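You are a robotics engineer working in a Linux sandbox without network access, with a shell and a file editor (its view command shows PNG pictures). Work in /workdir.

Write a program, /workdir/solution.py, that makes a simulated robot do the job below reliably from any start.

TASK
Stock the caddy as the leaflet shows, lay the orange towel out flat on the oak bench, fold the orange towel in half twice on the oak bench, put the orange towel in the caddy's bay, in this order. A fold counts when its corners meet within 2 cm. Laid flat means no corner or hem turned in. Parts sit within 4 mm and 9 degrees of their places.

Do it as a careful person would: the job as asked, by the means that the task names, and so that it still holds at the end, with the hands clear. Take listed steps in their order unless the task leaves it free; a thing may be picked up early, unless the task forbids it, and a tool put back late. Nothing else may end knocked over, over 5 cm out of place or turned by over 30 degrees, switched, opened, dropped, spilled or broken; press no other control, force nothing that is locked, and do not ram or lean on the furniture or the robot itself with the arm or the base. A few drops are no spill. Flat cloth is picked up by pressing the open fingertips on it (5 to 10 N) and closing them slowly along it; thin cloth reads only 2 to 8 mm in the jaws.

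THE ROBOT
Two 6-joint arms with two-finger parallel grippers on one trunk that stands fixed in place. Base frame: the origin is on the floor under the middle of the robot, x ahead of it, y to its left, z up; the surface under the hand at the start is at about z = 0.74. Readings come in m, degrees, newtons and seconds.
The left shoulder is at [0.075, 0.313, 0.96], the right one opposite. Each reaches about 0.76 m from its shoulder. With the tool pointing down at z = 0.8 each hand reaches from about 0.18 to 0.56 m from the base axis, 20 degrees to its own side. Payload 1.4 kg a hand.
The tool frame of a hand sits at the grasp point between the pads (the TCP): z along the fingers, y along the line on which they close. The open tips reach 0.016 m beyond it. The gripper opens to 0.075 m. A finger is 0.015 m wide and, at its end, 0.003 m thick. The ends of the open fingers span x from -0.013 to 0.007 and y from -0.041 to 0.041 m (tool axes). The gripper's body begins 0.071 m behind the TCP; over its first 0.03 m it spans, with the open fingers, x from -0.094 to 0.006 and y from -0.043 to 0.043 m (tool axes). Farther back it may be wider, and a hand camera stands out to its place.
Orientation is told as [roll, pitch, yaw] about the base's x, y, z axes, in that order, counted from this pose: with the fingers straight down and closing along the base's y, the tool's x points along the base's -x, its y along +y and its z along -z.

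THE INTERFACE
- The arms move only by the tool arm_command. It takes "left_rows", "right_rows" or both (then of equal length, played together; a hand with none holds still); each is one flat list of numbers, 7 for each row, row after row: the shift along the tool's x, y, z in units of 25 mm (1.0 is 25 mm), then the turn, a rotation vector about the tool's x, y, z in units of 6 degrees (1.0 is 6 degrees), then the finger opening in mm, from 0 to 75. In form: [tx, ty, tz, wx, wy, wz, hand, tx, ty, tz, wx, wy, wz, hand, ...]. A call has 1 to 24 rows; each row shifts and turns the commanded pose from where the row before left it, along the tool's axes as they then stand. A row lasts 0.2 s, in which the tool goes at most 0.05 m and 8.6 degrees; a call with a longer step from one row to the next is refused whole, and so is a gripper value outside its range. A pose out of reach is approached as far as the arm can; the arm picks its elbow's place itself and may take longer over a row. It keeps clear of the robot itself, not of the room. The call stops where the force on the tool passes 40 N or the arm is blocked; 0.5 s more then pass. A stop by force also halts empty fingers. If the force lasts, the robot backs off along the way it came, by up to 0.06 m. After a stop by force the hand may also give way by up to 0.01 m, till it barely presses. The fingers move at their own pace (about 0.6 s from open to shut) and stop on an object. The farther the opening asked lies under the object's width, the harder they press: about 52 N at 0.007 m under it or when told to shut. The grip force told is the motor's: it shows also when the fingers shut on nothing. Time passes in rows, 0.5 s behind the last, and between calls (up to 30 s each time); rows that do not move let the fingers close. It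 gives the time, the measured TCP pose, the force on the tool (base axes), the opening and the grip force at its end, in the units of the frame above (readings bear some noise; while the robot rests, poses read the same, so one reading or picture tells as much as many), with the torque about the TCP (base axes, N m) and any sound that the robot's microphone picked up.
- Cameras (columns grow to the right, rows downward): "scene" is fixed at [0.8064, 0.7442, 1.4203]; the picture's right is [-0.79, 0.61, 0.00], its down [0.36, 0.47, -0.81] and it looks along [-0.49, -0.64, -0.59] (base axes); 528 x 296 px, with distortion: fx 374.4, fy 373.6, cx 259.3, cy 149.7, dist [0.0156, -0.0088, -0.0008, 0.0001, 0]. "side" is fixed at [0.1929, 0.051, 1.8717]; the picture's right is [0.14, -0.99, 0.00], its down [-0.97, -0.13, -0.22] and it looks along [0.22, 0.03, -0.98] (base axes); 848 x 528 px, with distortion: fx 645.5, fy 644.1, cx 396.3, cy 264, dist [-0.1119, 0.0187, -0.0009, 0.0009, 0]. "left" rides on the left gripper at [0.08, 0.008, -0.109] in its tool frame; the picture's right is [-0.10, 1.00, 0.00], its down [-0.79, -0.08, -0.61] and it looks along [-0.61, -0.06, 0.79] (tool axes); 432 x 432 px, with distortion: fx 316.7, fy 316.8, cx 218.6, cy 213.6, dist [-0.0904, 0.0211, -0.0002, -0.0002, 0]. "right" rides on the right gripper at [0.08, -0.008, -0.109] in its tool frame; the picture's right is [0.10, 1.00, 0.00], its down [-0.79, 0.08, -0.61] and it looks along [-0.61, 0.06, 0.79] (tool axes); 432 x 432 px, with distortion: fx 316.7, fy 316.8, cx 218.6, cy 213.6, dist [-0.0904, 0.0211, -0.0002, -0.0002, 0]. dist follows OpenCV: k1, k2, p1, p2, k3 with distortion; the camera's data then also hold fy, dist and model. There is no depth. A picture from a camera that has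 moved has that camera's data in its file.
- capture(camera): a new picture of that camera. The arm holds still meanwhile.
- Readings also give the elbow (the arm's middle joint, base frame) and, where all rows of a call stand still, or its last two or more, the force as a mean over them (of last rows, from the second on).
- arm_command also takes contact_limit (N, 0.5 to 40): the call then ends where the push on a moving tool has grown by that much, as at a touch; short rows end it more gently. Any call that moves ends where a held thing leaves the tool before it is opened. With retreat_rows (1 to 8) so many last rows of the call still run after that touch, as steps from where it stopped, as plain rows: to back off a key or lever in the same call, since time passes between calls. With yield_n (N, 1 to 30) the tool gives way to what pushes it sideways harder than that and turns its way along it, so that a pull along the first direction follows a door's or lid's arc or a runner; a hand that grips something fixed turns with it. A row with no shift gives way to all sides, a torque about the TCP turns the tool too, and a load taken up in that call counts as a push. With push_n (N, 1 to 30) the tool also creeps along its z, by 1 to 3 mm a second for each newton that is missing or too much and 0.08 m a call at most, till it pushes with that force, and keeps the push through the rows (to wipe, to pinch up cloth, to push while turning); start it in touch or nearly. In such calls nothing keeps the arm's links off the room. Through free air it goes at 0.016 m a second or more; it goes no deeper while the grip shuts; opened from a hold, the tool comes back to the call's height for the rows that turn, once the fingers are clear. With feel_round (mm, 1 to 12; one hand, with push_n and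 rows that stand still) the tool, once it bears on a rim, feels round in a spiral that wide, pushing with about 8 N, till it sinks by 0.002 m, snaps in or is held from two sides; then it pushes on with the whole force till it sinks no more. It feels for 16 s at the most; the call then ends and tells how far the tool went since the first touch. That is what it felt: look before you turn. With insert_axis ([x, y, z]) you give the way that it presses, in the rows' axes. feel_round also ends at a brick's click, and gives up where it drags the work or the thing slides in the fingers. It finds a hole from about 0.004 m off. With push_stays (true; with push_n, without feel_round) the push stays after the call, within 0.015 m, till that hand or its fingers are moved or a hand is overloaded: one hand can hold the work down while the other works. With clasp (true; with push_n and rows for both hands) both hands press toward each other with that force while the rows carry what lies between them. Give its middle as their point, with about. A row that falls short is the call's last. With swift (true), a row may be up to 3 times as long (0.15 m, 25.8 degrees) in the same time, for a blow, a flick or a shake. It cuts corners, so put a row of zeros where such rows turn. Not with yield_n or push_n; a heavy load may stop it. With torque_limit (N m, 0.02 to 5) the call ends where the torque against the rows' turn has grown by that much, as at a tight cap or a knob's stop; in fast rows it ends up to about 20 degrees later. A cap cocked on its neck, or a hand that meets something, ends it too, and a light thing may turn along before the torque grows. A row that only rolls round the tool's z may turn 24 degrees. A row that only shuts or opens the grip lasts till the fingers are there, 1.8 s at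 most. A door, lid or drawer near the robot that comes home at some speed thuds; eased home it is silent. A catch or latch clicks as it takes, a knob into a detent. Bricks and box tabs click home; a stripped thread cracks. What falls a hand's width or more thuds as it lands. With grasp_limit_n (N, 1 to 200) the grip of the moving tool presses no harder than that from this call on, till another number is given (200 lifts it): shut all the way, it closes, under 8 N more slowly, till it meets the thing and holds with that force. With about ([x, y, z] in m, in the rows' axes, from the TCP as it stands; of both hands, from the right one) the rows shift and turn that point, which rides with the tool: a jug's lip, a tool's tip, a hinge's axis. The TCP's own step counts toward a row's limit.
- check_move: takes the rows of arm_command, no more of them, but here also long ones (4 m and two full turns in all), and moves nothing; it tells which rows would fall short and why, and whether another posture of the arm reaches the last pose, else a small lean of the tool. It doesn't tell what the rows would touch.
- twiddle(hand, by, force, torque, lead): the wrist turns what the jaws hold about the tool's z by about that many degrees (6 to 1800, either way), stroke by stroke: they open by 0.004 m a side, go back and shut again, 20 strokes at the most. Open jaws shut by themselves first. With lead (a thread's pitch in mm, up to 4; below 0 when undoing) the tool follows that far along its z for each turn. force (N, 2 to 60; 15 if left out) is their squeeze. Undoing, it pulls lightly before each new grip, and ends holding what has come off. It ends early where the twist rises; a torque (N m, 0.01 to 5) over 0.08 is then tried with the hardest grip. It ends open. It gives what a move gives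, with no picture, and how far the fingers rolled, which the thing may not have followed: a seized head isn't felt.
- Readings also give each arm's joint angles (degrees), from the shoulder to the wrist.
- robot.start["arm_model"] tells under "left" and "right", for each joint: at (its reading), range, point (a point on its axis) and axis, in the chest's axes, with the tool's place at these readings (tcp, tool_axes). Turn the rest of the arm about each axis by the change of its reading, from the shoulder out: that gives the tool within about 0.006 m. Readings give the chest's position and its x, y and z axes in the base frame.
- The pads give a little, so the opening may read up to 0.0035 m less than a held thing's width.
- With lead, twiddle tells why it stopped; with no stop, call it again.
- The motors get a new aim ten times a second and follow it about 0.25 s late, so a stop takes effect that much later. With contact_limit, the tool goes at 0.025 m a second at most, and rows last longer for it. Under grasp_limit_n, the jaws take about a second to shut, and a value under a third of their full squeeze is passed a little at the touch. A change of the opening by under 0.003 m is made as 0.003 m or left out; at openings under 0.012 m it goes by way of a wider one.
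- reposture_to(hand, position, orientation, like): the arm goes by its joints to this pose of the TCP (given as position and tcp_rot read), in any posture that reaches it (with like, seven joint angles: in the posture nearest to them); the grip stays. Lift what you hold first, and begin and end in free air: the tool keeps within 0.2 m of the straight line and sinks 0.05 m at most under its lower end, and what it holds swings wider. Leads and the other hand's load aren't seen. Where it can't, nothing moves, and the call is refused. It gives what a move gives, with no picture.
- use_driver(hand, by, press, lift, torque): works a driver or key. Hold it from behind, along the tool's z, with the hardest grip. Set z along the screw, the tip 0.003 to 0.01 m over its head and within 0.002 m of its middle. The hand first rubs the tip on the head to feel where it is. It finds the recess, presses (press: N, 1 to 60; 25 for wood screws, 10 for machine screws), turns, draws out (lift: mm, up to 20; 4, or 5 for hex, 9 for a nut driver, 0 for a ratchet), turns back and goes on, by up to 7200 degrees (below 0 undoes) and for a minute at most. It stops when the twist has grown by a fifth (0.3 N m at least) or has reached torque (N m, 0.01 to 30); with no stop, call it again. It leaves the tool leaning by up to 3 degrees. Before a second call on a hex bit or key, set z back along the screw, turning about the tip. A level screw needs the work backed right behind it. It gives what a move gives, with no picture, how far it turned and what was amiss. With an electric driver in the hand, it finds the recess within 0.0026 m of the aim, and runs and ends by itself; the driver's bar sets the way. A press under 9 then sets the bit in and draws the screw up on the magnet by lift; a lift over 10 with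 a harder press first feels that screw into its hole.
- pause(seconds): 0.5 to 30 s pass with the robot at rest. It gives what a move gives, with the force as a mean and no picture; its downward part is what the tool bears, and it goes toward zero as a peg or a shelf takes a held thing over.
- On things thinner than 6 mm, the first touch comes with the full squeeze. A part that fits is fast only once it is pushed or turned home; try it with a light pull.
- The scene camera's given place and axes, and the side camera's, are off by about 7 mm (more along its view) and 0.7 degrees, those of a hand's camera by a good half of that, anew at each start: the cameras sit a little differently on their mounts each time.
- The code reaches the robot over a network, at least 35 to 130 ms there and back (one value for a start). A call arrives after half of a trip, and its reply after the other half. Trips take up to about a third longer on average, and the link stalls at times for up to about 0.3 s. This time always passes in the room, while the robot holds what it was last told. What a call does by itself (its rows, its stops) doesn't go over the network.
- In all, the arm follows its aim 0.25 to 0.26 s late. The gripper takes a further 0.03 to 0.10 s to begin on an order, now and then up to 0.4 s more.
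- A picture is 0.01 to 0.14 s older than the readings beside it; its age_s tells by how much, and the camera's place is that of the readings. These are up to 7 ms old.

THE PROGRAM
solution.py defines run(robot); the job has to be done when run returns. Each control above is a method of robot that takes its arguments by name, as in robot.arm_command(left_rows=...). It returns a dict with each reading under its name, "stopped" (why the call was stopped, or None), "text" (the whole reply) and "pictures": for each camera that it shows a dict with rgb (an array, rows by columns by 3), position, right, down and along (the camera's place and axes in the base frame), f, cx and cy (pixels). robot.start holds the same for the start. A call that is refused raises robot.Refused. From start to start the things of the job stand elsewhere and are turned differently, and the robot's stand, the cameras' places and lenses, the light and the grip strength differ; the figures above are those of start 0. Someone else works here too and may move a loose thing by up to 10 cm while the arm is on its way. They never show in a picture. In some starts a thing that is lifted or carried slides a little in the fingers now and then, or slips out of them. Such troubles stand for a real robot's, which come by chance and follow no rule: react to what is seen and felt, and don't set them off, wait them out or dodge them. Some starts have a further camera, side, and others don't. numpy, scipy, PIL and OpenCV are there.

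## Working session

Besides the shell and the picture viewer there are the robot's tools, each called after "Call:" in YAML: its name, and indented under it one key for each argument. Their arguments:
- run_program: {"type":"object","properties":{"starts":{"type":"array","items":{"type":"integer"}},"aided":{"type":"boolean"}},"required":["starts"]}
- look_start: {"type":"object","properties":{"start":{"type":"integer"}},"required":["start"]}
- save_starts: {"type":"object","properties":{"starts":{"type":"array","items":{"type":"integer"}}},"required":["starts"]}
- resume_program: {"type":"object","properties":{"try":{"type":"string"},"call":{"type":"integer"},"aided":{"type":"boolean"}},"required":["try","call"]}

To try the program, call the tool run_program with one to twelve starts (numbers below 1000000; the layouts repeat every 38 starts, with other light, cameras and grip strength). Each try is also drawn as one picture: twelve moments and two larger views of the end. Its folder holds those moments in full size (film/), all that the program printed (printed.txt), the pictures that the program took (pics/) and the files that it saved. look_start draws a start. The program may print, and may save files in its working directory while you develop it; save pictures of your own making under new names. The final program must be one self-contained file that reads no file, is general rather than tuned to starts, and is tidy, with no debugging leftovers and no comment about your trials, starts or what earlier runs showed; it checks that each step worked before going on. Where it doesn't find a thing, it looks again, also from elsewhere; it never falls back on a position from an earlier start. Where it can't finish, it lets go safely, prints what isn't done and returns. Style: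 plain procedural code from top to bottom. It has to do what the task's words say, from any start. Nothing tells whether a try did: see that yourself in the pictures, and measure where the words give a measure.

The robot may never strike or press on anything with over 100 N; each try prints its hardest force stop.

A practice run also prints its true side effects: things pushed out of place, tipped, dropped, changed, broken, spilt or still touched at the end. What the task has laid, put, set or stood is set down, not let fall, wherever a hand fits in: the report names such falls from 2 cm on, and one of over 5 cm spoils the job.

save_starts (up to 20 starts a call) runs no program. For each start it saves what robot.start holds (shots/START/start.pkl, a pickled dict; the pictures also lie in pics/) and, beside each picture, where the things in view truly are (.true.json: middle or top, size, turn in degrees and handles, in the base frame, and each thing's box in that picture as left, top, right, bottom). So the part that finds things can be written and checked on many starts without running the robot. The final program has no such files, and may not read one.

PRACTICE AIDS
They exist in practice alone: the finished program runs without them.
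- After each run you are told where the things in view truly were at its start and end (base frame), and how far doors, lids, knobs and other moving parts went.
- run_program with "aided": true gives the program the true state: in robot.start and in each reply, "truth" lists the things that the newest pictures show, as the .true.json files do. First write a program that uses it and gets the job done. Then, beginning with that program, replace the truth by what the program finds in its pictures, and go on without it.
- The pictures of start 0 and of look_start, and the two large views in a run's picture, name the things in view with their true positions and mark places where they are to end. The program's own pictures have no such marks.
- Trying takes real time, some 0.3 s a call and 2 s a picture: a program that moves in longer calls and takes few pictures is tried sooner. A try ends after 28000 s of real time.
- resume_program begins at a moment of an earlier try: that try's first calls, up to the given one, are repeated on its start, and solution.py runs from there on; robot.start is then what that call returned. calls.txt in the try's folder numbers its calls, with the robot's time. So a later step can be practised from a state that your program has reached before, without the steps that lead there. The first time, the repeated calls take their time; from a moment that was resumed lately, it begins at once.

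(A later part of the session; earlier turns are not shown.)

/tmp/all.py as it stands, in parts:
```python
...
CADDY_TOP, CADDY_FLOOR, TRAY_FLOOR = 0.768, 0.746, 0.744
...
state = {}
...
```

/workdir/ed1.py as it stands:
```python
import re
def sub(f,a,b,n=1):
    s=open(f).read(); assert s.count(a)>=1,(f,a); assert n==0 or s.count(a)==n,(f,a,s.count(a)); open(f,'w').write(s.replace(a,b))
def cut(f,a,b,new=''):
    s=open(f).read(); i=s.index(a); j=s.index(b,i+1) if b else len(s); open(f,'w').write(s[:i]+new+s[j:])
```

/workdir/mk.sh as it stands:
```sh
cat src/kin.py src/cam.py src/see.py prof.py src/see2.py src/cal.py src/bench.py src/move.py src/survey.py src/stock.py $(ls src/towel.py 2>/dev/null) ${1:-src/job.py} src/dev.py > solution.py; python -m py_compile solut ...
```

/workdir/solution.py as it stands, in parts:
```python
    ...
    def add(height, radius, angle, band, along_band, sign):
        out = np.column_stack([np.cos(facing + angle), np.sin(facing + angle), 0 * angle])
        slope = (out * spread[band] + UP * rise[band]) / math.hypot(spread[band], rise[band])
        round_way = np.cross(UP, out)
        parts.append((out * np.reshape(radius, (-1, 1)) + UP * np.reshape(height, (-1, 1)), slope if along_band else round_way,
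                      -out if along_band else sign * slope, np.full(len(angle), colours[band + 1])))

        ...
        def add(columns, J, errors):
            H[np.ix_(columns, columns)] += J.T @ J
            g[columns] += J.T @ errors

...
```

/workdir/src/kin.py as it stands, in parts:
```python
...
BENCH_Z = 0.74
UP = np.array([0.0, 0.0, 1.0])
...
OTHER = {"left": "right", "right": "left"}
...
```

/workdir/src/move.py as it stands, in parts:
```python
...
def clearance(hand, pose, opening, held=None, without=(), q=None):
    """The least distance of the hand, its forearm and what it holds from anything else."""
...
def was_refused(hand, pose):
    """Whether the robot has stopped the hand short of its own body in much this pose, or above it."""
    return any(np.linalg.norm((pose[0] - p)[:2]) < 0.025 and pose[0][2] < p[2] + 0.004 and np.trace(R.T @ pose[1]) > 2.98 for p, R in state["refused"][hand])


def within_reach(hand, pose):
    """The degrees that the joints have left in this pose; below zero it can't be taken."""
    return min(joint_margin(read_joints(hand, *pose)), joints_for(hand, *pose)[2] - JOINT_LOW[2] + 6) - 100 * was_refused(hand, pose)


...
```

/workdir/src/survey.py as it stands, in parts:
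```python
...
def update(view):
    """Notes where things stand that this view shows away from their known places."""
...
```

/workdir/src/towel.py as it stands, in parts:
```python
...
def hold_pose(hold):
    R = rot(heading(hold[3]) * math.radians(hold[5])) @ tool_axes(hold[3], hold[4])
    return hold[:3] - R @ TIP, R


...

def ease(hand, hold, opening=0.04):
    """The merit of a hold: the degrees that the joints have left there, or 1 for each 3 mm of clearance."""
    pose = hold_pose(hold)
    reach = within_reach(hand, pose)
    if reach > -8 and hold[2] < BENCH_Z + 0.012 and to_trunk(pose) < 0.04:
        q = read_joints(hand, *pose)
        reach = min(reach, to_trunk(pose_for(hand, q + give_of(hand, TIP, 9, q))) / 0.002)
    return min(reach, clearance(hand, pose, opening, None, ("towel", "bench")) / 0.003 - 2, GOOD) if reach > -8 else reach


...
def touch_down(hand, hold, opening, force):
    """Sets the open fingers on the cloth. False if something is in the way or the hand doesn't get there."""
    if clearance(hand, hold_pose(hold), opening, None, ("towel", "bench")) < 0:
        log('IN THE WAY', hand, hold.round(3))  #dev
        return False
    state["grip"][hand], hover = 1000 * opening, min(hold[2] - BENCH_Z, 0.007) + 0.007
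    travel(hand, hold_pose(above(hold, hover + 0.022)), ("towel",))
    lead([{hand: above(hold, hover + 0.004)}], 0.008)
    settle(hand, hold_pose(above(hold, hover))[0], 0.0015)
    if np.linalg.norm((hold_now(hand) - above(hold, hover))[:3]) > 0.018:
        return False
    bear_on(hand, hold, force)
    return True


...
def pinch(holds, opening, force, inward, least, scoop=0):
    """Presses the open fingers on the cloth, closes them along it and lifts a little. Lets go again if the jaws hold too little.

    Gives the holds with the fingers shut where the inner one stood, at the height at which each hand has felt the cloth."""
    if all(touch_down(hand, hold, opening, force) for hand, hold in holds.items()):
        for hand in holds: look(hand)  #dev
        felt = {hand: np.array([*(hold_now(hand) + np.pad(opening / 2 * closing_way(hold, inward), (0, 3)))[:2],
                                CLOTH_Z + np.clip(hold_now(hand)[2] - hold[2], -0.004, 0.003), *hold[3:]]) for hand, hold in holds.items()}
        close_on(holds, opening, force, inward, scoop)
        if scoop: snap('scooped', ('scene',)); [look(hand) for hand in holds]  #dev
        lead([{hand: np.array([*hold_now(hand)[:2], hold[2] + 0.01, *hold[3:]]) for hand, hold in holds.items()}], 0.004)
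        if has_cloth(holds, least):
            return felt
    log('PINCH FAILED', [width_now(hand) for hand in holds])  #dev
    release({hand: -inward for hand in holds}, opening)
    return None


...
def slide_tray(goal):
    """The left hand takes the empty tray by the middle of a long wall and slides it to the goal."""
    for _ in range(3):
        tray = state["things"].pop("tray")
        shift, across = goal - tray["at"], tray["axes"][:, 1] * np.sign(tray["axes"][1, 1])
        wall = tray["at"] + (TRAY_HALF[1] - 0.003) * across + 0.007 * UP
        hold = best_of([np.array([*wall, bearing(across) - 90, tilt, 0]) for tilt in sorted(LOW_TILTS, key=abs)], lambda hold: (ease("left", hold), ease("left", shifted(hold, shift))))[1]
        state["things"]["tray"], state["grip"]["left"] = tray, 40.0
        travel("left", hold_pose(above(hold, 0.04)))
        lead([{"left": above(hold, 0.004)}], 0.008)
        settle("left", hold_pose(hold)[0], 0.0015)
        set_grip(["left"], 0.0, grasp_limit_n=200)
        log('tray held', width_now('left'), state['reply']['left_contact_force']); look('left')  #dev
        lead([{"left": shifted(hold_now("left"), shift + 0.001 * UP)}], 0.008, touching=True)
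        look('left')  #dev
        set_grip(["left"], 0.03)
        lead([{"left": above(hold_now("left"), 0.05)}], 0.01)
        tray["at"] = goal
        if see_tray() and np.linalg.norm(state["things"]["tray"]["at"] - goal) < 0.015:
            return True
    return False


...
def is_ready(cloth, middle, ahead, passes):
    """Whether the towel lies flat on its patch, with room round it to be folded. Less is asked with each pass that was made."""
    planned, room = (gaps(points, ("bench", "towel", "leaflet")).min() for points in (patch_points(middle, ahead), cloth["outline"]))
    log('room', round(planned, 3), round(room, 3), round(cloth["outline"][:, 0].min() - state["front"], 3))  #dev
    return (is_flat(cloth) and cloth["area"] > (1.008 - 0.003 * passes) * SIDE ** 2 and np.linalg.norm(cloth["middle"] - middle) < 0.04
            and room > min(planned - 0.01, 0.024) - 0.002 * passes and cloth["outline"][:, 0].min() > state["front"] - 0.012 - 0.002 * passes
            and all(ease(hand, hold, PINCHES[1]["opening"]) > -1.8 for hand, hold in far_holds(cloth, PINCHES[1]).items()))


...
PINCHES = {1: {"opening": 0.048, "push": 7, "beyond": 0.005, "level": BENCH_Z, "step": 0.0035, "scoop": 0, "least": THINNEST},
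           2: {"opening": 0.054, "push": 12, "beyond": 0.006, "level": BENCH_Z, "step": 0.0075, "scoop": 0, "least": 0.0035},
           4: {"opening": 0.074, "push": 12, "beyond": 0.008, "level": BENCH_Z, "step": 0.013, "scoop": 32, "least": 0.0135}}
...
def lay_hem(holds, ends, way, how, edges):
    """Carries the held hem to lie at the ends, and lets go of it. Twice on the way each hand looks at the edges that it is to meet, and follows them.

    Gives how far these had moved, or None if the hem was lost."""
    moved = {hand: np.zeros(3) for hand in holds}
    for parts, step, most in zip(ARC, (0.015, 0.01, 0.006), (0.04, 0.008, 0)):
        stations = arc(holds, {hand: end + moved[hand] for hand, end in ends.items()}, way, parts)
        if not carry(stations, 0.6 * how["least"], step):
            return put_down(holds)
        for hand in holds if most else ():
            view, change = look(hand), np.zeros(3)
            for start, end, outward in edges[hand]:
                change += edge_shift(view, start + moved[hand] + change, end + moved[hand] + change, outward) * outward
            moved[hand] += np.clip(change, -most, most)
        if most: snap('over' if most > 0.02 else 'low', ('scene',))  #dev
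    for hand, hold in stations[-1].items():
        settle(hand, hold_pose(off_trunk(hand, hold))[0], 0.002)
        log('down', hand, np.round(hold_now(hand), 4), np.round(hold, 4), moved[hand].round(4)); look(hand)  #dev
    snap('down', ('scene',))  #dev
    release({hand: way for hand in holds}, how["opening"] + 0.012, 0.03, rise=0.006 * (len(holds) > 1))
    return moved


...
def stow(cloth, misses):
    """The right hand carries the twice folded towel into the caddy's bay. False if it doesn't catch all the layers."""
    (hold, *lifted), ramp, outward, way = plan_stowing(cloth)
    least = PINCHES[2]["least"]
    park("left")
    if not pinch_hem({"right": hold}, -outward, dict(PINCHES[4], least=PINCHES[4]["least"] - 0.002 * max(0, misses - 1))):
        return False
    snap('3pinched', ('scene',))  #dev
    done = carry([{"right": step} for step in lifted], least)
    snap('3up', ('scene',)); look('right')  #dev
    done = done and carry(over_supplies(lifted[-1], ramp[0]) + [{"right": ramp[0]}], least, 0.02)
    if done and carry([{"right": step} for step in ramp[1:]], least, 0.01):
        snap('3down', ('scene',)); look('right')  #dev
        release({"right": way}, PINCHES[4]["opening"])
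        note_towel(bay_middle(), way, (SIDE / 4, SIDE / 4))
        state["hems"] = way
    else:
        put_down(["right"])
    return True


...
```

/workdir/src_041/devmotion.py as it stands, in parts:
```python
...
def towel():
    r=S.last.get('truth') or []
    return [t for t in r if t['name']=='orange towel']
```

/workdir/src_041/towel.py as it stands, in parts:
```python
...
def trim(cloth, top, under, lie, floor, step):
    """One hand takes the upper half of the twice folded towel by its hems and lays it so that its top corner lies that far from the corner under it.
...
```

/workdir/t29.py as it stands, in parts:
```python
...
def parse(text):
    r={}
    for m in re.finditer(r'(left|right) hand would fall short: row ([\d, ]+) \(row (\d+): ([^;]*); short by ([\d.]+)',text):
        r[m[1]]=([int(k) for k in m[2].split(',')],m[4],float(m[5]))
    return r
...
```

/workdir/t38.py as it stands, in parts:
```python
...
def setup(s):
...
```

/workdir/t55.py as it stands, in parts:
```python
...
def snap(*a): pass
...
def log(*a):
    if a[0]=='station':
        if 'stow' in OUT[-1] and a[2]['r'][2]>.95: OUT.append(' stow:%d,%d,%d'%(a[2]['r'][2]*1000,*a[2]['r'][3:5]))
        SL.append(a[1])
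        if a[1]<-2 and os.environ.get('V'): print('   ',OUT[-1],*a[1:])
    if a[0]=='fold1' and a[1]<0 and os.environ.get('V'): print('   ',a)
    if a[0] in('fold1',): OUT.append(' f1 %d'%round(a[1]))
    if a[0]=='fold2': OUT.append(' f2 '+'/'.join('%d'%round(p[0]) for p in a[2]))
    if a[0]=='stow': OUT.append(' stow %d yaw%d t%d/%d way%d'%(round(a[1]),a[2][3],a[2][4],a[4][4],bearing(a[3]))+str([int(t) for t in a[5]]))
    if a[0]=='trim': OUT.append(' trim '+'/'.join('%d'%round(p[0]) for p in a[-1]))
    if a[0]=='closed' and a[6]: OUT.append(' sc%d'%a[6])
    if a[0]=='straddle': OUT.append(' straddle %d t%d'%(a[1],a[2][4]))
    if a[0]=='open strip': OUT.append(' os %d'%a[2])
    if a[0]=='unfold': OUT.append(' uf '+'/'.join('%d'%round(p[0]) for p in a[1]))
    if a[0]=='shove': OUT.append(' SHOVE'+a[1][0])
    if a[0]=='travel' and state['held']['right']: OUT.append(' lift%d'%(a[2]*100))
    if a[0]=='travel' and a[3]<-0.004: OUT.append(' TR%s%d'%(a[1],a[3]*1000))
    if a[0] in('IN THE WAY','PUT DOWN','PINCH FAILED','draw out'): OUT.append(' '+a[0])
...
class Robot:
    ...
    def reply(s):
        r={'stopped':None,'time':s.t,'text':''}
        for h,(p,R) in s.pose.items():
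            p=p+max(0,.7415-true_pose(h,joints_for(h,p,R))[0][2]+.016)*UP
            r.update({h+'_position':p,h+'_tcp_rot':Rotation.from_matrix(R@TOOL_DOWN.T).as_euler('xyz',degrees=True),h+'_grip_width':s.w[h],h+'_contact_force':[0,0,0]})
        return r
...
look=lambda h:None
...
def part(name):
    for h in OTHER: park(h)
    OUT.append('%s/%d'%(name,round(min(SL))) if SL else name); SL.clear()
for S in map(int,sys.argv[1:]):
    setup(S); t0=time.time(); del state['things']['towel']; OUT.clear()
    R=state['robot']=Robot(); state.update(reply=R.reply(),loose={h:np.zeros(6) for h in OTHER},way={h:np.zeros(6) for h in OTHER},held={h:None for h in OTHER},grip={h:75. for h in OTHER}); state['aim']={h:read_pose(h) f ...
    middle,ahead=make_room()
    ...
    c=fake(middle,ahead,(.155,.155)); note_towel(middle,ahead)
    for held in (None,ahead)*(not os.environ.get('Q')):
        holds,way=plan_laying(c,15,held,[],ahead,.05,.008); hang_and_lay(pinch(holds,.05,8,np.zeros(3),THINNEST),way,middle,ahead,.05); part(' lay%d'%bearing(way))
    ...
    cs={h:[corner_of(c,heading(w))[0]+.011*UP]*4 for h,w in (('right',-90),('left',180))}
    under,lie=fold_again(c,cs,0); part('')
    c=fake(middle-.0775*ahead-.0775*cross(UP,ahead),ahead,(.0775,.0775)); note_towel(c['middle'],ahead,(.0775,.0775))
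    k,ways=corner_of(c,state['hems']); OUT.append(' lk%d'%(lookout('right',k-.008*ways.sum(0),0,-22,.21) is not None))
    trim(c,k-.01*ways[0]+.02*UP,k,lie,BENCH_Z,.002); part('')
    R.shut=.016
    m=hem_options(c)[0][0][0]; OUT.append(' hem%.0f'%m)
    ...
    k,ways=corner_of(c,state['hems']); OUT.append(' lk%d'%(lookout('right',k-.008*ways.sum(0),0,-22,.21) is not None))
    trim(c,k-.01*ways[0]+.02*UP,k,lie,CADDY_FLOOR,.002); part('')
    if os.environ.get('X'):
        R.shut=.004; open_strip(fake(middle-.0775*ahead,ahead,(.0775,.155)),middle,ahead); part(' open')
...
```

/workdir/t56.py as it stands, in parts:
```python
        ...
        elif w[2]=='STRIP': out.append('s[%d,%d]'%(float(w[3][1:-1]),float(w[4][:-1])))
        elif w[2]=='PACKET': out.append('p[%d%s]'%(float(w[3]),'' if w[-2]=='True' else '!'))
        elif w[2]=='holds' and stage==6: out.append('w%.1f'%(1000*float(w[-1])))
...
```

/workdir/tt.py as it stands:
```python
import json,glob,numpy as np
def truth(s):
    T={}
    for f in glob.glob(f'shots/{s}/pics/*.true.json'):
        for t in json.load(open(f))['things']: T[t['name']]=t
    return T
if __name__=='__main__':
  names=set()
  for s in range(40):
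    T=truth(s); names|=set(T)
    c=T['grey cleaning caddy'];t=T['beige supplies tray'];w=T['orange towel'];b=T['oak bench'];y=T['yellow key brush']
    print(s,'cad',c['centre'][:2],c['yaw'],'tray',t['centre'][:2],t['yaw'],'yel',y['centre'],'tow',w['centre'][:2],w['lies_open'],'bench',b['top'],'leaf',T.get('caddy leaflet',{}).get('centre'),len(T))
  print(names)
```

```bash
cd /workdir; cat > e3.py <<'E'
exec(open('ed1.py').read())
T='src/towel.py'
sub(T,'        for hand in holds: look(hand)  #dev\n','')
sub(T,"        if scoop: snap('scooped', ('scene',)); [look(hand) for hand in holds]  #dev\n",'')
sub(T,"; look('left')  #dev","  #dev")
sub(T,"        look('left')  #dev\n","")
sub(T,"; look(hand)  #dev","  #dev")
sub(T,"; look('right')  #dev","  #dev",2)
F='t55.py'
sub(F,"if a[0]=='fold1' and a[1]<0","if a[0]=='far' and a[1]<0")
sub(F,"if a[0] in('fold1',)","if a[0] in('far',)")
sub(F,"OUT.append(' os %d'%a[2])","OUT.append(' os %d'%a[1])")
sub(F,"state.update(reply=R.reply(),","state.update(reply=R.reply(),refused={h:[] for h in OTHER},")
sub(F,"    setup(S); t0","    setup(S); state['refused']={h:[] for h in OTHER}; t0")
sub(F,"(None,ahead)*(not","(0*ahead,6*ahead)*(not")
sub(F,"under,lie=fold_again","under=fold_again")
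sub(F,"    trim(c,k-.01*ways[0]+.02*UP,k,lie,BENCH_Z,.002); part('')\n","")
sub(F,"    trim(c,k-.01*ways[0]+.02*UP,k,lie,CADDY_FLOOR,.002); part('')\n","")
F='t56.py'
sub(F,"out.append('p[%d%s]'%(float(w[3]),'' if w[-2]=='True' else '!'))","out.append('p[%.1f]'%float(w[3]))\n        elif w[2]=='FORCED': out.append('FORCED')")
E
python e3.py; sh mk.sh; (X=1 python t55.py $(seq 0 2 37) > /tmp/a.txt 2>&1 &  X=1 python t55.py $(seq 1 2 37) > /tmp/b.txt 2>&1; wait); sort -n /tmp/a.txt /tmp/b.txt | cut -c1-330
```

```text
 0 f0.22 (0.418  0.09   0) r45T lay0/1 lay-180/3 325 f1 4/4 lk1 lk1 f2 5/-80/4 lk1 hem3 stow 7 yaw0 t6/6 way-9[6, 6, 6, 6, 6, 6] sc32/5 lk1 os 4 open/3 draw out/4 draw out/4 PUT DOWN 19s
 1 f0.17 (0.390  0.05   0) r45T lay0/3 lay-180/5 274 f1 1/5 lk1 lk1 f2 5/-20/4 lk1 hem6 stow 12 yaw0 t12/12 way-92[12, 12, 12, 12, 12, 12] sc32/6 lk1 os 4 open/5 draw out/4 15s
 2 f0.22 (0.425  0.05   0) r45T lay0/4 lay-180/4 318 f1 3/5 lk1 lk1 f2 6/1/4 lk1 hem6 stow 12 yaw0 t12/12 way-79[12, 12, 12, 12, 12, 12] sc32/6 lk1 os 4 open/4 draw out/4 14s
 3 f0.17 (0.390  0.05   0) r42T lay0/3 lay-180/5 274 f1 2/5 lk1 lk1 f2 5/-20/4 lk1 hem6 stow 11 yaw0 t12/12 way-170[12, 12, 12, 12, 12, 12] sc32/6 lk1 os 4 open/5 draw out/4 15s
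 4 f0.32 (0.499  0.12  -6) r47T lay-6/6 lay174/3 323 f1 2/4 lk1 lk1 f2 7/-93/6 lk1 hem6 stow 11 yaw-6 t24/24 way-26[24, 24, 24, 24, 24, 24] sc32/5 lk1 os 5 open/3 draw out/4 draw out/4 PUT DOWN 20s
 5 f0.27 (0.434  0.12   0) r50T lay0/2 lay-180/4 321 f1 3/5 lk1 lk1 f2 7/-93/5 lk1 hem6 stow 10 yaw0 t12/12 way-68[12, 12, 12, 12, 12, 12] sc32/5 lk1 os 4 open/4 draw out/4 16s
 6 f0.17 (0.390  0.16   0) r48T lay0/-9 lay-180/5 270 f1 -1/3 lk1 lk1 f2 7/-93/5 lk1 hem6 stow 12 yaw0 t12/12 way-114[12, 12, 12, 12, 12, 12] sc32/5 lk1 os 4 open/5 draw out/4 19s
 7 f0.22 (0.425  0.05   0) r53T lay0/5 lay-180/4 324 f1 6/4 lk1 lk1 f2 6/1/4 lk1 hem6 stow 12 yaw0 t12/12 way-116[12, 12, 12, 12, 12, 12] sc32/6 lk1 os 4 open/5 draw out/4 15s
 8 f0.17 (0.425  0.05   0) r45T lay0/5 lay-180/5 325 f1 6/6 lk1 lk1 f2 6/1/4 lk1 hem6 stow 12 yaw0 t12/12 way-95[12, 12, 12, 12, 12, 12] sc32/6 lk1 os 4 open/5 draw out/4 draw out/4 PUT DOWN 19s
 9 f0.32 (0.490  0.05   0) r46T lay0/6 lay-180/4 324 f1 4/5 lk1 lk1 f2 5/4/4 lk1 hem6 stow 9 yaw0 t30/30 way-91[30, 30, 30, 30, 30, 30] sc32/4 lk1 os 5 open/4 draw out/4 18s
10 f0.32 (0.490  0.05   0) r53T lay0/6 lay-180/4 324 f1 4/4 lk1 lk1 f2 5/4/4 lk1 hem6 stow 10 yaw0 t6/6 way1[-6, 0, 0, 6, 6, 6] sc32/5 lk1 os 5 open/4 draw out/4 17s
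11 f0.17 (0.390  0.08   0) r48T lay0/0 lay-180/4 294 f1 2/4 lk1 lk1 f2 5/-50/5 lk1 hem4 stow 8 yaw0 t-6/-6 way175[-6, -6, -6, -6, -6, -6] sc32/4 lk1 os 4 open/4 draw out/4 19s
12 f0.27 (0.441  0.04   0) r41 lay0/5 lay-180/5 324 f1 5/6 lk1 lk1 f2 6/3/4 lk1 hem6 stow 12 yaw0 t12/12 way-90[12, 12, 12, 12, 12, 12] sc32/6 lk1 os 5 open/5 draw out/4 draw out/4 PUT DOWN 19s
13 f0.17 (0.390  0.07   0) r54T lay0/3 lay-180/5 274 f1 2/5 lk1 lk1 f2 6/-36/4 lk1 hem6 stow 10 yaw0 t12/18 way-105[33, 33, 24, 18, 18, 18] sc32/5 lk1 os 4 open/5 draw out/4 17s
14 f0.22 (0.425  0.07   0) r51T lay0/3 lay-180/5 324 f1 4/4 lk1 lk1 f2 6/-1/4 lk1 hem5 stow 10 yaw0 t6/6 way-19[6, 6, 6, 6, 6, 6] sc32/5 lk1 os 4 open/5 draw out/4 17s
15 f0.22 (0.425  0.05   0) r48T lay0/5 lay-180/5 324 f1 6/5 lk1 lk1 f2 6/1/4 lk1 hem6 stow 12 yaw0 t12/12 way-106[12, 12, 12, 12, 12, 12] sc32/6 lk1 os 4 open/5 draw out/4 16s
16 f0.22 (0.425  0.05   0) r50T lay0/5 lay-180/5 324 f1 6/6 lk1 lk1 f2 6/1/4 lk1 hem6 stow 12 yaw0 t12/12 way-103[12, 12, 12, 12, 12, 12] sc32/6 lk1 os 4 open/5 draw out/4 draw out/4 PUT DOWN 19s
17 f0.27 (0.441  0.07   0) r47T lay0/3 lay-180/4 317 f1 4/5 lk1 lk1 f2 6/0/4 lk1 hem6 stow 11 yaw0 t6/6 way5[6, 6, 6, 6, 6, 6] sc32/5 lk1 os 5 open/5 draw out/4 15s
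18 f0.27 (0.441  0.03   0) r38 TRr-5 lay0/3 lay-180/5 324 f1 3/5 lk1 lk1 f2 5/3/4 lk1 hem6 stow 10 yaw0 t18/18 way-76[18, 18, 18, 18, 18, 18] sc32/5 lk1 os 5 open/5 draw out/4 17s
19 f0.22 (0.425  0.05   0) r53T lay0/5 lay-180/5 324 f1 6/6 lk1 lk1 f2 6/1/4 lk1 hem6 stow 12 yaw0 t18/18 way-105[18, 18, 18, 18, 18, 18] sc32/5 lk1 os 4 open/5 draw out/4 16s
20 f0.32 (0.499  0.09  -6) r42T lay-6/5 lay174/4 323 f1 -1/3 lk1 lk1 f2 6/-93/6 lk1 hem4 stow 9 yaw-6 t12/12 way-13[12, 12, 12, 12, 12, 12] sc32/5 lk1 os 5 open/4 draw out/4 draw out/4 PUT DOWN 25s
21 f0.22 (0.425  0.05   0) r46T lay0/4 lay-180/5 324 f1 5/6 lk1 lk1 f2 6/1/4 lk1 hem6 stow 12 yaw0 t12/12 way-81[12, 12, 12, 12, 12, 12] sc32/6 lk1 os 4 open/5 draw out/4 17s
22 f0.27 (0.448  0.13   0) r46T lay0/2 lay-180/4 325 f1 2/4 lk1 lk1 f2 6/-93/5 lk1 hem6 stow 11 yaw0 t12/12 way-1[12, 12, 12, 12, 12, 12] sc32/5 lk1 os 5 open/4 draw out/4 20s
23 f0.22 (0.425  0.05   0) r49T lay0/5 lay-180/5 324 f1 6/6 lk1 lk1 f2 6/1/4 lk1 hem6 stow 10 yaw0 t18/18 way167[18, 24, 24, 18, 18, 18] sc32/6 lk1 os 4 open/5 draw out/4 18s
24 f0.22 (0.406  0.08   6) r41T lay6/3 lay-174/4 323 f1 3/4 lk1 lk1 f2 5/-28/4 lk1 hem1 SHOVEr stow 11 yaw6 t12/12 way-1[12, 12, 12, 12, 12, 12] sc32/5 lk1 os 4 open/4 draw out/4 draw out/4 PUT DOWN 22s
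25 f0.22 (0.425  0.05   0) r44T lay0/5 lay-180/5 325 f1 6/5 lk1 lk1 f2 6/1/4 lk1 hem6 stow 11 yaw0 t12/12 way175[12, 12, 12, 12, 12, 12] sc32/6 lk1 os 4 open/5 draw out/4 19s
26 f0.22 (0.425  0.05   0) r46T lay0/5 lay-180/4 324 f1 6/6 lk1 lk1 f2 6/1/4 lk1 hem6 stow 12 yaw0 t12/12 way-88[12, 12, 12, 12, 12, 12] sc32/6 lk1 os 4 open/5 draw out/4 17s
27 f0.27 (0.441  0.05   0) r51T lay0/5 lay-180/4 324 f1 5/5 lk1 lk1 f2 6/2/4 lk1 hem6 stow 12 yaw0 t12/12 way-90[12, 12, 12, 12, 12, 12] sc32/6 lk1 os 5 open/5 draw out/4 15s
28 f0.17 (0.425  0.05   0) r46T lay0/5 lay-180/5 324 f1 6/6 lk1 lk1 f2 6/1/4 lk1 hem6 stow 11 yaw0 t12/12 way-167[12, 12, 12, 12, 12, 12] sc32/6 lk1 os 4 open/5 draw out/4 draw out/4 PUT DOWN 22s
29 f0.22 (0.425  0.05   0) r48T lay0/5 lay-180/5 324 f1 6/6 lk1 lk1 f2 6/1/4 lk1 hem6 stow 12 yaw0 t12/12 way-92[12, 12, 12, 12, 12, 12] sc32/6 lk1 os 4 open/5 draw out/4 17s
30 f0.17 (0.404  0.05   0) r49T lay0/3 lay-180/4 294 f1 1/5 lk1 lk1 f2 5/-10/4 lk1 hem6 stow 8 yaw0 t18/18 way160[24, 39, 48, 30, 24, 18] sc32/6 lk1 os 4 open/5 draw out/4 22s
31 f0.17 (0.425  0.05   0) r51T lay0/5 lay-180/5 324 f1 5/5 lk1 lk1 f2 6/1/4 lk1 hem6 stow 11 yaw0 t6/6 way-9[6, 6, 6, 6, 6, 6] sc32/5 lk1 os 4 open/5 draw out/4 17s
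32 f0.27 (0.441  0.05   0) r45T lay0/5 lay-180/4 324 f1 5/5 lk1 lk1 f2 6/2/4 lk1 hem6 stow 12 yaw0 t12/12 way-103[12, 12, 12, 12, 12, 12] sc32/6 lk1 os 5 open/5 draw out/4 draw out/4 PUT DOWN 17s
33 f0.27 (0.441  0.05   0) r48T lay0/5 lay-180/4 324 f1 3/5 lk1 lk1 f2 6/2/4 lk1 hem6 stow 11 yaw0 t0/0 way-9[0, 0, 0, 0, 0, 0] sc32/5 lk1 os 5 open/5 draw out/4 19s
34 f0.27 (0.455  0.12   0) r49T lay0/3 lay-180/4 324 f1 3/4 lk1 lk1 f2 6/-93/6 lk1 hem6 stow 11 yaw0 t12/12 way-12[12, 12, 12, 12, 12, 12] sc32/5 lk1 os 5 open/4 draw out/4 17s
35 f0.27 (0.466  0.19 -12) r36T lay-12/2 lay168/3 317 f1 -1/2 lk1 lk1 f2 6/-93/6 lk1 hem6 stow 8 yaw-12 t42/42 way-4[42, 42, 42, 42, 42, 42] sc32/4 lk1 os 5 open/2 draw out/4 20s
36 f0.22 (0.425  0.05   0) r53T lay0/5 lay-180/5 324 f1 6/6 lk1 lk1 f2 6/1/4 lk1 hem6 stow 12 yaw0 t12/12 way-87[12, 12, 12, 12, 12, 12] sc32/6 lk1 os 4 open/5 draw out/4 draw out/4 PUT DOWN 18s
37 f0.32 (0.490  0.05   0) r48T lay0/6 lay-180/4 324 f1 4/5 lk1 lk1 f2 5/4/4 lk1 hem6 stow 9 yaw0 t30/30 way-73[30, 30, 30, 30, 30, 30] sc32/-5 lk1 os 5 open/4 draw out/4 14s
```

```bash
cd /workdir; cat > e4.py <<'E'
exec(open('ed1.py').read())
T='src/towel.py'; M='src/move.py'
sub(M,"JOINT_LOW[2] + 6) - 100 * was_refused(hand, pose)","JOINT_LOW[2] + 6, -1.5 if was_refused(hand, pose) else math.inf)")
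sub(T,'''    if clearance(hand, hold_pose(hold), opening, None, ("towel", "bench")) < 0:
''','''    if room_for(hand, hold, opening) < 0:
''')
sub(T,'''def ease(hand, hold, opening=0.04):''','''def room_for(hand, hold, opening):
    return clearance(hand, hold_pose(hold), opening, None, ("towel", "bench"))


def ease(hand, hold, opening=0.04):''')
sub(T,'''clearance(hand, pose, opening, None, ("towel", "bench")) / 0.003 - 2''','''room_for(hand, hold, opening) / 0.003 - 2''')
sub(T,'''all(ease(hand, hold, PINCHES[1]["opening"]) > -1.8 for''','''all(room_for(hand, hold, PINCHES[1]["opening"]) > 0 for''')
E
python e4.py; sh mk.sh; cat > chk.py <<'E'
import ast,sys,builtins
t=ast.parse(open(sys.argv[1] if len(sys.argv)>1 else 'solution.py').read())
stores=set(dir(builtins)); loads={}; top=set()
for n in ast.walk(t):
    if isinstance(n,ast.Name):
        if isinstance(n.ctx,ast.Load): loads[n.id]=loads.get(n.id,0)+1
        else: stores.add(n.id)
    elif isinstance(n,ast.FunctionDef): stores.add(n.name); top.add(n.name)
    elif isinstance(n,ast.arg): stores.add(n.arg)
    elif isinstance(n,(ast.Import,ast.ImportFrom)):
        for a in n.names: stores.add(a.asname or a.name); top.add(a.asname or a.name)
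    elif isinstance(n,ast.ExceptHandler) and n.name: stores.add(n.name)
G=set(dir(builtins))
for n in t.body:
    if isinstance(n,ast.Assign):
        for x in ast.walk(n):
            if isinstance(x,ast.Name) and isinstance(x.ctx,ast.Store): top.add(x.id)
G|=top
print('undefined',[k for k in loads if k not in stores]); print('unused',[k for k in top if k not in loads])
for f in t.body:
    if isinstance(f,ast.FunctionDef):
        st={n.id for n in ast.walk(f) if isinstance(n,ast.Name) and not isinstance(n.ctx,ast.Load)}|{n.arg for n in ast.walk(f) if isinstance(n,ast.arg)}|{n.name for n in ast.walk(f) if isinstance(n,(ast.FunctionDef,ast.ExceptHandler)) and n is not f}
        ld={n.id for n in ast.walk(f) if isinstance(n,ast.Name) and isinstance(n.ctx,ast.Load)}
        a=[k for k in ld if k not in st and k not in G]; b=[k for k in st if k not in ld and k!='_']; c=[k for k in st if k in top]
        if a or b or c: print(f.name,'undef',a,'unused',b,'shadows',c)
E
python chk.py; sed -i 's/^    setup(S)/    setup(S)/' t77.py; grep -n "setup(" t77.py t38.py | head; python - <<'E'
import re
t="right hand out of reach, approached as far as the arm can: row 2 (row 2: the arm would meet the robot's body; short by 0.014 m and 0.0 degrees)"
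for hand in ('left','right'): print(re.search(hand + " hand out of reach[^(]*\\([^)]*robot's body", t))
E
sed -n 36,45p src/move.py
```

```text
undefined []
unused []
joints_for undef [] unused [] shadows ['z', 'side']
pose_for undef [] unused [] shadows ['direction', 'z', 'side', 'x', 'y']
project undef [] unused [] shadows ['x', 'y']
on_level undef [] unused [] shadows ['z']
profile_of undef [] unused [] shadows ['r']
radius_at undef [] unused [] shadows ['r', 'z']
supply_edges undef [] unused [] shadows ['r', 'spread', 'z', 'side', 'above', 'add', 'front']
ring_edges undef [] unused [] shadows ['side', 'x', 'y']
measure_edges undef [] unused [] shadows ['spot']
fit_thing undef [] unused [] shadows ['freedom']
fill_of undef [] unused [] shadows ['r', 'z']
find_standing undef [] unused [] shadows ['slack', 'r', 'spot', 'z']
find_caddy undef [] unused [] shadows ['slack', 'x', 'y']
finger_points undef [] unused [] shadows ['side', 'x', 'z', 'y']
find_fingertips undef [] unused [] shadows ['side']
arm_constraints undef [] unused [] shadows ['side']
calibrate undef [] unused [] shadows ['y', 'add', 'x']
best_place undef [] unused [] shadows ['xs']
rim_points undef [] unused [] shadows ['z']
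find_leaflet undef [] unused [] shadows ['x', 'face']
find_left_end undef [] unused [] shadows ['front']
play undef [] unused [] shadows ['x']
gripper_balls undef [] unused [] shadows ['z', 'side', 'x', 'y']
supply_balls undef [] unused [] shadows ['r']
gap_to_supply undef [] unused [] shadows ['r']
gaps undef [] unused [] shadows ['z', 'face', 'x', 'in_bay', 'y']
arm_balls undef [] unused [] shadows ['r']
to_trunk undef [] unused [] shadows ['z', 'x']
raised undef [] unused [] shadows ['z']
travel undef [] unused [] shadows ['z']
park undef [] unused [] shadows ['side']
spot undef [] unused [] shadows ['slack']
look_over undef [] unused [] shadows ['z', 'side', 'x', 'y']
note_heap undef [] unused [] shadows ['x', 'y']
open_for undef [] unused [] shadows ['r']
feel_in undef [] unused [] shadows ['x']
look_for undef [] unused [] shadows ['z', 'side', 'x', 'y']
cloth_map undef [] unused [] shadows ['run', 'z']
see_towel undef [] unused [] shadows ['z']
loose_corners undef [] unused ['count'] shadows []
best_of undef [] unused [] shadows ['merits']
put_down undef [] unused [] shadows ['x', 'y']
best_patch undef [] unused [] shadows ['side', 'merits', 'y']
make_room undef [] unused [] shadows ['y']
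slope_to undef [] unused [] shadows ['side']
plan_hanging undef [] unused [] shadows ['side']
hang_and_lay undef [] unused [] shadows ['pair', 'side']
corner_pairs undef [] unused [] shadows ['pair', 'side']
far_holds undef [] unused [] shadows ['side']
fold_again undef [] unused [] shadows ['lower']
ramp_into_bay undef [] unused [] shadows ['merits']
fold_to_packet undef [] unused [] shadows ['lower']
snap undef [] unused [] shadows ['r']
run undef [] unused [None] shadows []
t38.py:3:def setup(s):
t38.py:15:    setup(s); t0=time.time(); del state['things']['towel']
None
<re.Match object; span=(0, 108), match="right hand out of reach, approached as far as the>
        for hand in rows:
            state["loose"][hand] = np.clip(before[hand] - joints_for(hand, *read_pose(hand)), -BACKLASH, BACKLASH)
        if state["reply"]["stopped"] or "out of reach" in state["reply"]["text"]:
            for hand in rows:
                state["aim"][hand] = read_pose(hand)
                if re.search(hand + " hand out of reach[^(]*\\([^)]*robot's body", state["reply"]["text"]):
                    state["refused"][hand] += [tool_now(hand)] * (not was_refused(hand, tool_now(hand)))
            return state["reply"]["stopped"] or "out of reach"
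    return None
```

```bash
cd /workdir; cat t77.py | head -20; sed -n 3,12p t38.py | cut -c1-250
```

```text
exec(open('lib2.py').read())
import tt,sys,os,time
def scene(s):
    D=load('012_start1'); T=tt.truth(s); th={}
    state['unknowns']={h:np.zeros(19) for h in OTHER}; state['stocked']=[]
    for n in SUPPLIES: th[n]=standing(n,np.array(T[NM[n]]['centre'])-UP*HEIGHTS[n]/2)
    c=T[NM['caddy']]; th['caddy']=dict(name='caddy',at=np.array([*c['centre'][:2],CADDY_TOP]),axes=rot(UP*np.radians(c['yaw'])))
    c=T[NM['tray']]; th['tray']=dict(name='tray',at=np.array([*c['centre'][:2],BENCH_Z]),axes=rot(UP*np.radians(c['yaw'])))
    c=T[NM['towel']]; th['towel']=dict(name='towel',at=np.array([c['centre'][0]+.011,c['centre'][1]-.008,BENCH_Z]),axes=rot(UP*.238),half=np.array([.108,.113]),top=.795)
    if os.path.exists(f'runs/012_start{s}') and s!=10: th['leaflet']=L(f'012_start{s}')['state']['things']['leaflet']
    elif 'caddy leaflet' in T:
        c=T['caddy leaflet']; A=rot(UP*np.radians(c['yaw']+90)); th['leaflet']=dict(name='leaflet',at=np.array([*c['centre'][:2],BENCH_Z])-0.0965*A[:,0],axes=A)
    state['things']=th; state['front']=T['oak bench']['top'][0]-0.39
if os.environ.get("NT"): to_trunk=lambda p:1
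if 1:
  for s in map(int,sys.argv[1:]):
    scene(s); o=[]; t0=time.time()
    for n in SUPPLIES:
        at,hole=state['things'][n]['at'],hole_of(n)-0.022*UP; best=(-99,0,0,0)
        for place in handover_spots(n)[:3]:
def setup(s):
    scene(s)
    for r in glob.glob(f'runs/01[3-9]_start{s}'):
        try: state['things']['leaflet']=L(r[5:])['state']['things']['leaflet']
        except Exception: pass
    if 'leaflet' not in state['things']: state['things']['leaflet']=dict(pickle.load(open('leaf.pkl','rb'))[s],name='leaflet')
    if 0: state['things']['leaflet']=dict(name='leaflet',at=np.array([state['front']+.41,0,BENCH_Z]),axes=np.eye(3))
    state['left end']=tt.truth(s)['oak bench']['top'][1]+.58
    for n in SUPPLIES: state['stocked'].append(n)
    place_stocked()
```

```bash
cd /workdir; sed -i "s/state\['stocked'\]=\[\]$/state['stocked']=[]; state['refused']={h:[] for h in OTHER}/" t77.py; (python t77.py $(seq 0 2 37) > /tmp/a.txt 2>&1 &  python t77.py $(seq 1 2 37) > /tmp/b.txt 2>&1; wait); sort -n /tmp/a.txt /tmp/b.txt | cut -c1-130; Q=1 python t55.py 1 35 | cut -c1-200
```

```text
0 - ye 15/15@10 wh 15/13@40 re 13/13@50 bl 16/14@20 pi 15/13@50 pu 15/11@56 gr 16/12@10 7s
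1 L ye 14/15@40 wh 16/11@50 re 14/12@50 bl 16/13@30 pi 15/14@40 pu 14/11@50 gr 15/10@56 8s
2 L ye 14/9@40 wh 15/9@50 re 14/12@50 bl 15/11@30 pi 14/9@40 pu 14/8@40 gr 15/11@50 9s
3 L ye 15/15@10 wh 16/16@10 re 13/13@30 bl 16/16@20 pi 15/13@10 pu 13/12@-0 gr 14/12@10 6s
4 L ye 11/15@40 wh 16/13@40 re 14/13@50 bl 16/14@20 pi 15/13@50 pu 16/12@56 gr 16/11@10 5s
5 L ye 13/15@10 wh 16/14@40 re 14/13@50 bl 16/16@20 pi 15/13@10 pu 16/11@-10 gr 16/13@10 6s
6 L ye 14/15@-0 wh 16/14@-0 re 13/13@-20 bl 16/14@20 pi 15/14@10 pu 14/13@-10 gr 16/15@10 5s
7 L ye 15/15@-0 wh 16/14@-0 re 14/13@-20 bl 16/14@20 pi 15/14@-0 pu 15/13@-0 gr 16/15@10 5s
8 L ye 13/13@50 wh 14/11@50 re 14/12@50 bl 15/14@20 pi 14/14@40 pu 14/12@56 gr 15/10@50 5s
9 L ye 13/15@40 wh 16/14@40 re 14/13@50 bl 16/16@20 pi 15/13@50 pu 16/11@-10 gr 15/13@10 5s
10 - ye 5/15@40 wh 16/14@40 re 14/13@50 bl 16/16@20 pi 15/13@50 pu 16/11@-20 gr 16/13@10 6s
11 L ye 15/15@40 wh 16/13@40 re 13/11@10 bl 16/13@10 pi 15/13@40 pu 14/9@40 gr 14/12@10 7s
12 - ye 15/15@40 wh 15/11@50 re 13/12@50 bl 16/11@30 pi 15/14@40 pu 15/12@56 gr 16/11@56 5s
13 L ye 15/15@-0 wh 16/14@-0 re 14/13@-20 bl 16/14@20 pi 15/15@10 pu 13/13@-0 gr 15/15@10 5s
14 - ye 15/15@40 wh 16/14@30 re 14/13@30 bl 16/14@20 pi 15/13@40 pu 15/11@56 gr 16/12@10 6s
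15 - ye 15/15@10 wh 16/14@10 re 14/12@30 bl 16/15@20 pi 15/13@40 pu 15/11@50 gr 16/10@50 7s
16 - ye 14/13@30 wh 15/9@50 re 12/7@30 bl 15/11@30 pi 15/12@40 pu 14/9@50 gr 14/6@40 8s
17 - ye 14/15@10 wh 16/13@40 re 14/13@50 bl 16/15@20 pi 15/13@-0 pu 16/11@-10 gr 16/13@10 7s
18 - ye 15/15@40 wh 16/14@40 re 14/13@50 bl 16/16@20 pi 15/13@20 pu 16/11@-10 gr 16/13@10 6s
19 - ye 13/15@-0 wh 16/14@-0 re 14/14@-20 bl 16/15@20 pi 15/15@10 pu 15/14@-10 gr 16/15@10 3s
20 - ye 14/15@40 wh 16/13@40 re 14/13@50 bl 16/14@30 pi 15/13@50 pu 16/11@56 gr 16/12@10 8s
21 - ye 13/14@20 wh 15/14@20 re 12/11@10 bl 15/14@20 pi 14/12@40 pu 14/9@40 gr 13/4@40 12s
22 - ye 14/15@10 wh 16/13@40 re 14/13@50 bl 16/15@20 pi 15/13@50 pu 15/11@56 gr 16/12@10 6s
23 - ye 14/15@10 wh 16/14@40 re 14/13@30 bl 16/15@20 pi 15/13@-0 pu 16/11@56 gr 16/12@10 7s
24 - ye 15/15@10 wh 16/14@40 re 13/13@40 bl 16/15@20 pi 14/12@40 pu 14/11@40 gr 13/12@10 7s
25 - ye 15/15@10 wh 16/14@40 re 14/13@30 bl 16/15@20 pi 15/13@-0 pu 15/11@56 gr 15/12@10 6s
26 - ye 15/15@40 wh 16/11@50 re 13/11@40 bl 16/12@20 pi 15/14@40 pu 15/12@56 gr 14/9@50 6s
27 - ye 14/15@-0 wh 16/14@-0 re 14/13@-20 bl 16/15@20 pi 15/15@10 pu 16/14@-0 gr 16/15@10 5s
28 - ye 14/15@40 wh 16/15@10 re 13/13@30 bl 16/16@20 pi 15/13@10 pu 14/12@-0 gr 14/12@-0 7s
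29 - ye 15/15@10 wh 16/14@-0 re 14/12@30 bl 16/15@20 pi 15/15@20 pu 15/13@-0 gr 14/13@10 5s
30 L ye 14/15@-0 wh 14/14@40 re 14/13@30 bl 15/15@20 pi 14/13@-0 pu 6/11@56 gr 13/12@10 5s
31 L ye 15/15@40 wh 16/14@30 re 14/13@30 bl 16/15@20 pi 15/13@10 pu 14/11@56 gr 15/12@10 6s
32 - ye 14/15@40 wh 16/10@30 re 14/12@30 bl 16/11@30 pi 15/13@50 pu 16/12@56 gr 16/12@56 5s
33 - ye 14/15@40 wh 16/14@40 re 14/13@50 bl 16/15@20 pi 15/13@50 pu 16/11@56 gr 16/12@10 6s
34 - ye 15/15@40 wh 16/13@40 re 14/13@50 bl 16/14@30 pi 15/13@50 pu 16/11@56 gr 16/12@10 6s
35 L ye 14/15@40 wh 16/13@40 re 14/4@30 bl 16/14@20 pi 15/13@50 pu 16/11@56 gr 16/11@10 8s
36 - ye 14/11@40 wh 15/10@40 re 12/8@30 bl 15/13@20 pi 15/12@40 pu 14/9@40 gr 15/11@50 8s
37 - ye 15/15@40 wh 16/14@30 re 14/13@50 bl 16/15@20 pi 15/12@50 pu 16/12@-0 gr 16/13@10 6s
 1 f0.17 (0.390  0.05   0) r45T 274 lk1 lk1 f2 5/-20/4 lk1 hem6 stow 12 yaw0 t12/12 way-92[12, 12, 12, 12, 12, 12] sc32/6 lk1 3s
35 f0.27 (0.466  0.19 -12) r36T 317 lk1 lk1 f2 6/-93/6 lk1 hem6 stow 8 yaw-12 t42/42 way-4[42, 42, 42, 42, 42, 42] sc32/4 lk1 5s
```

```bash
cd /workdir; rm -rf src_042; cp -r src src_042; sh mk.sh; python chk.py | head -2
```

```text
undefined []
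unused []
```

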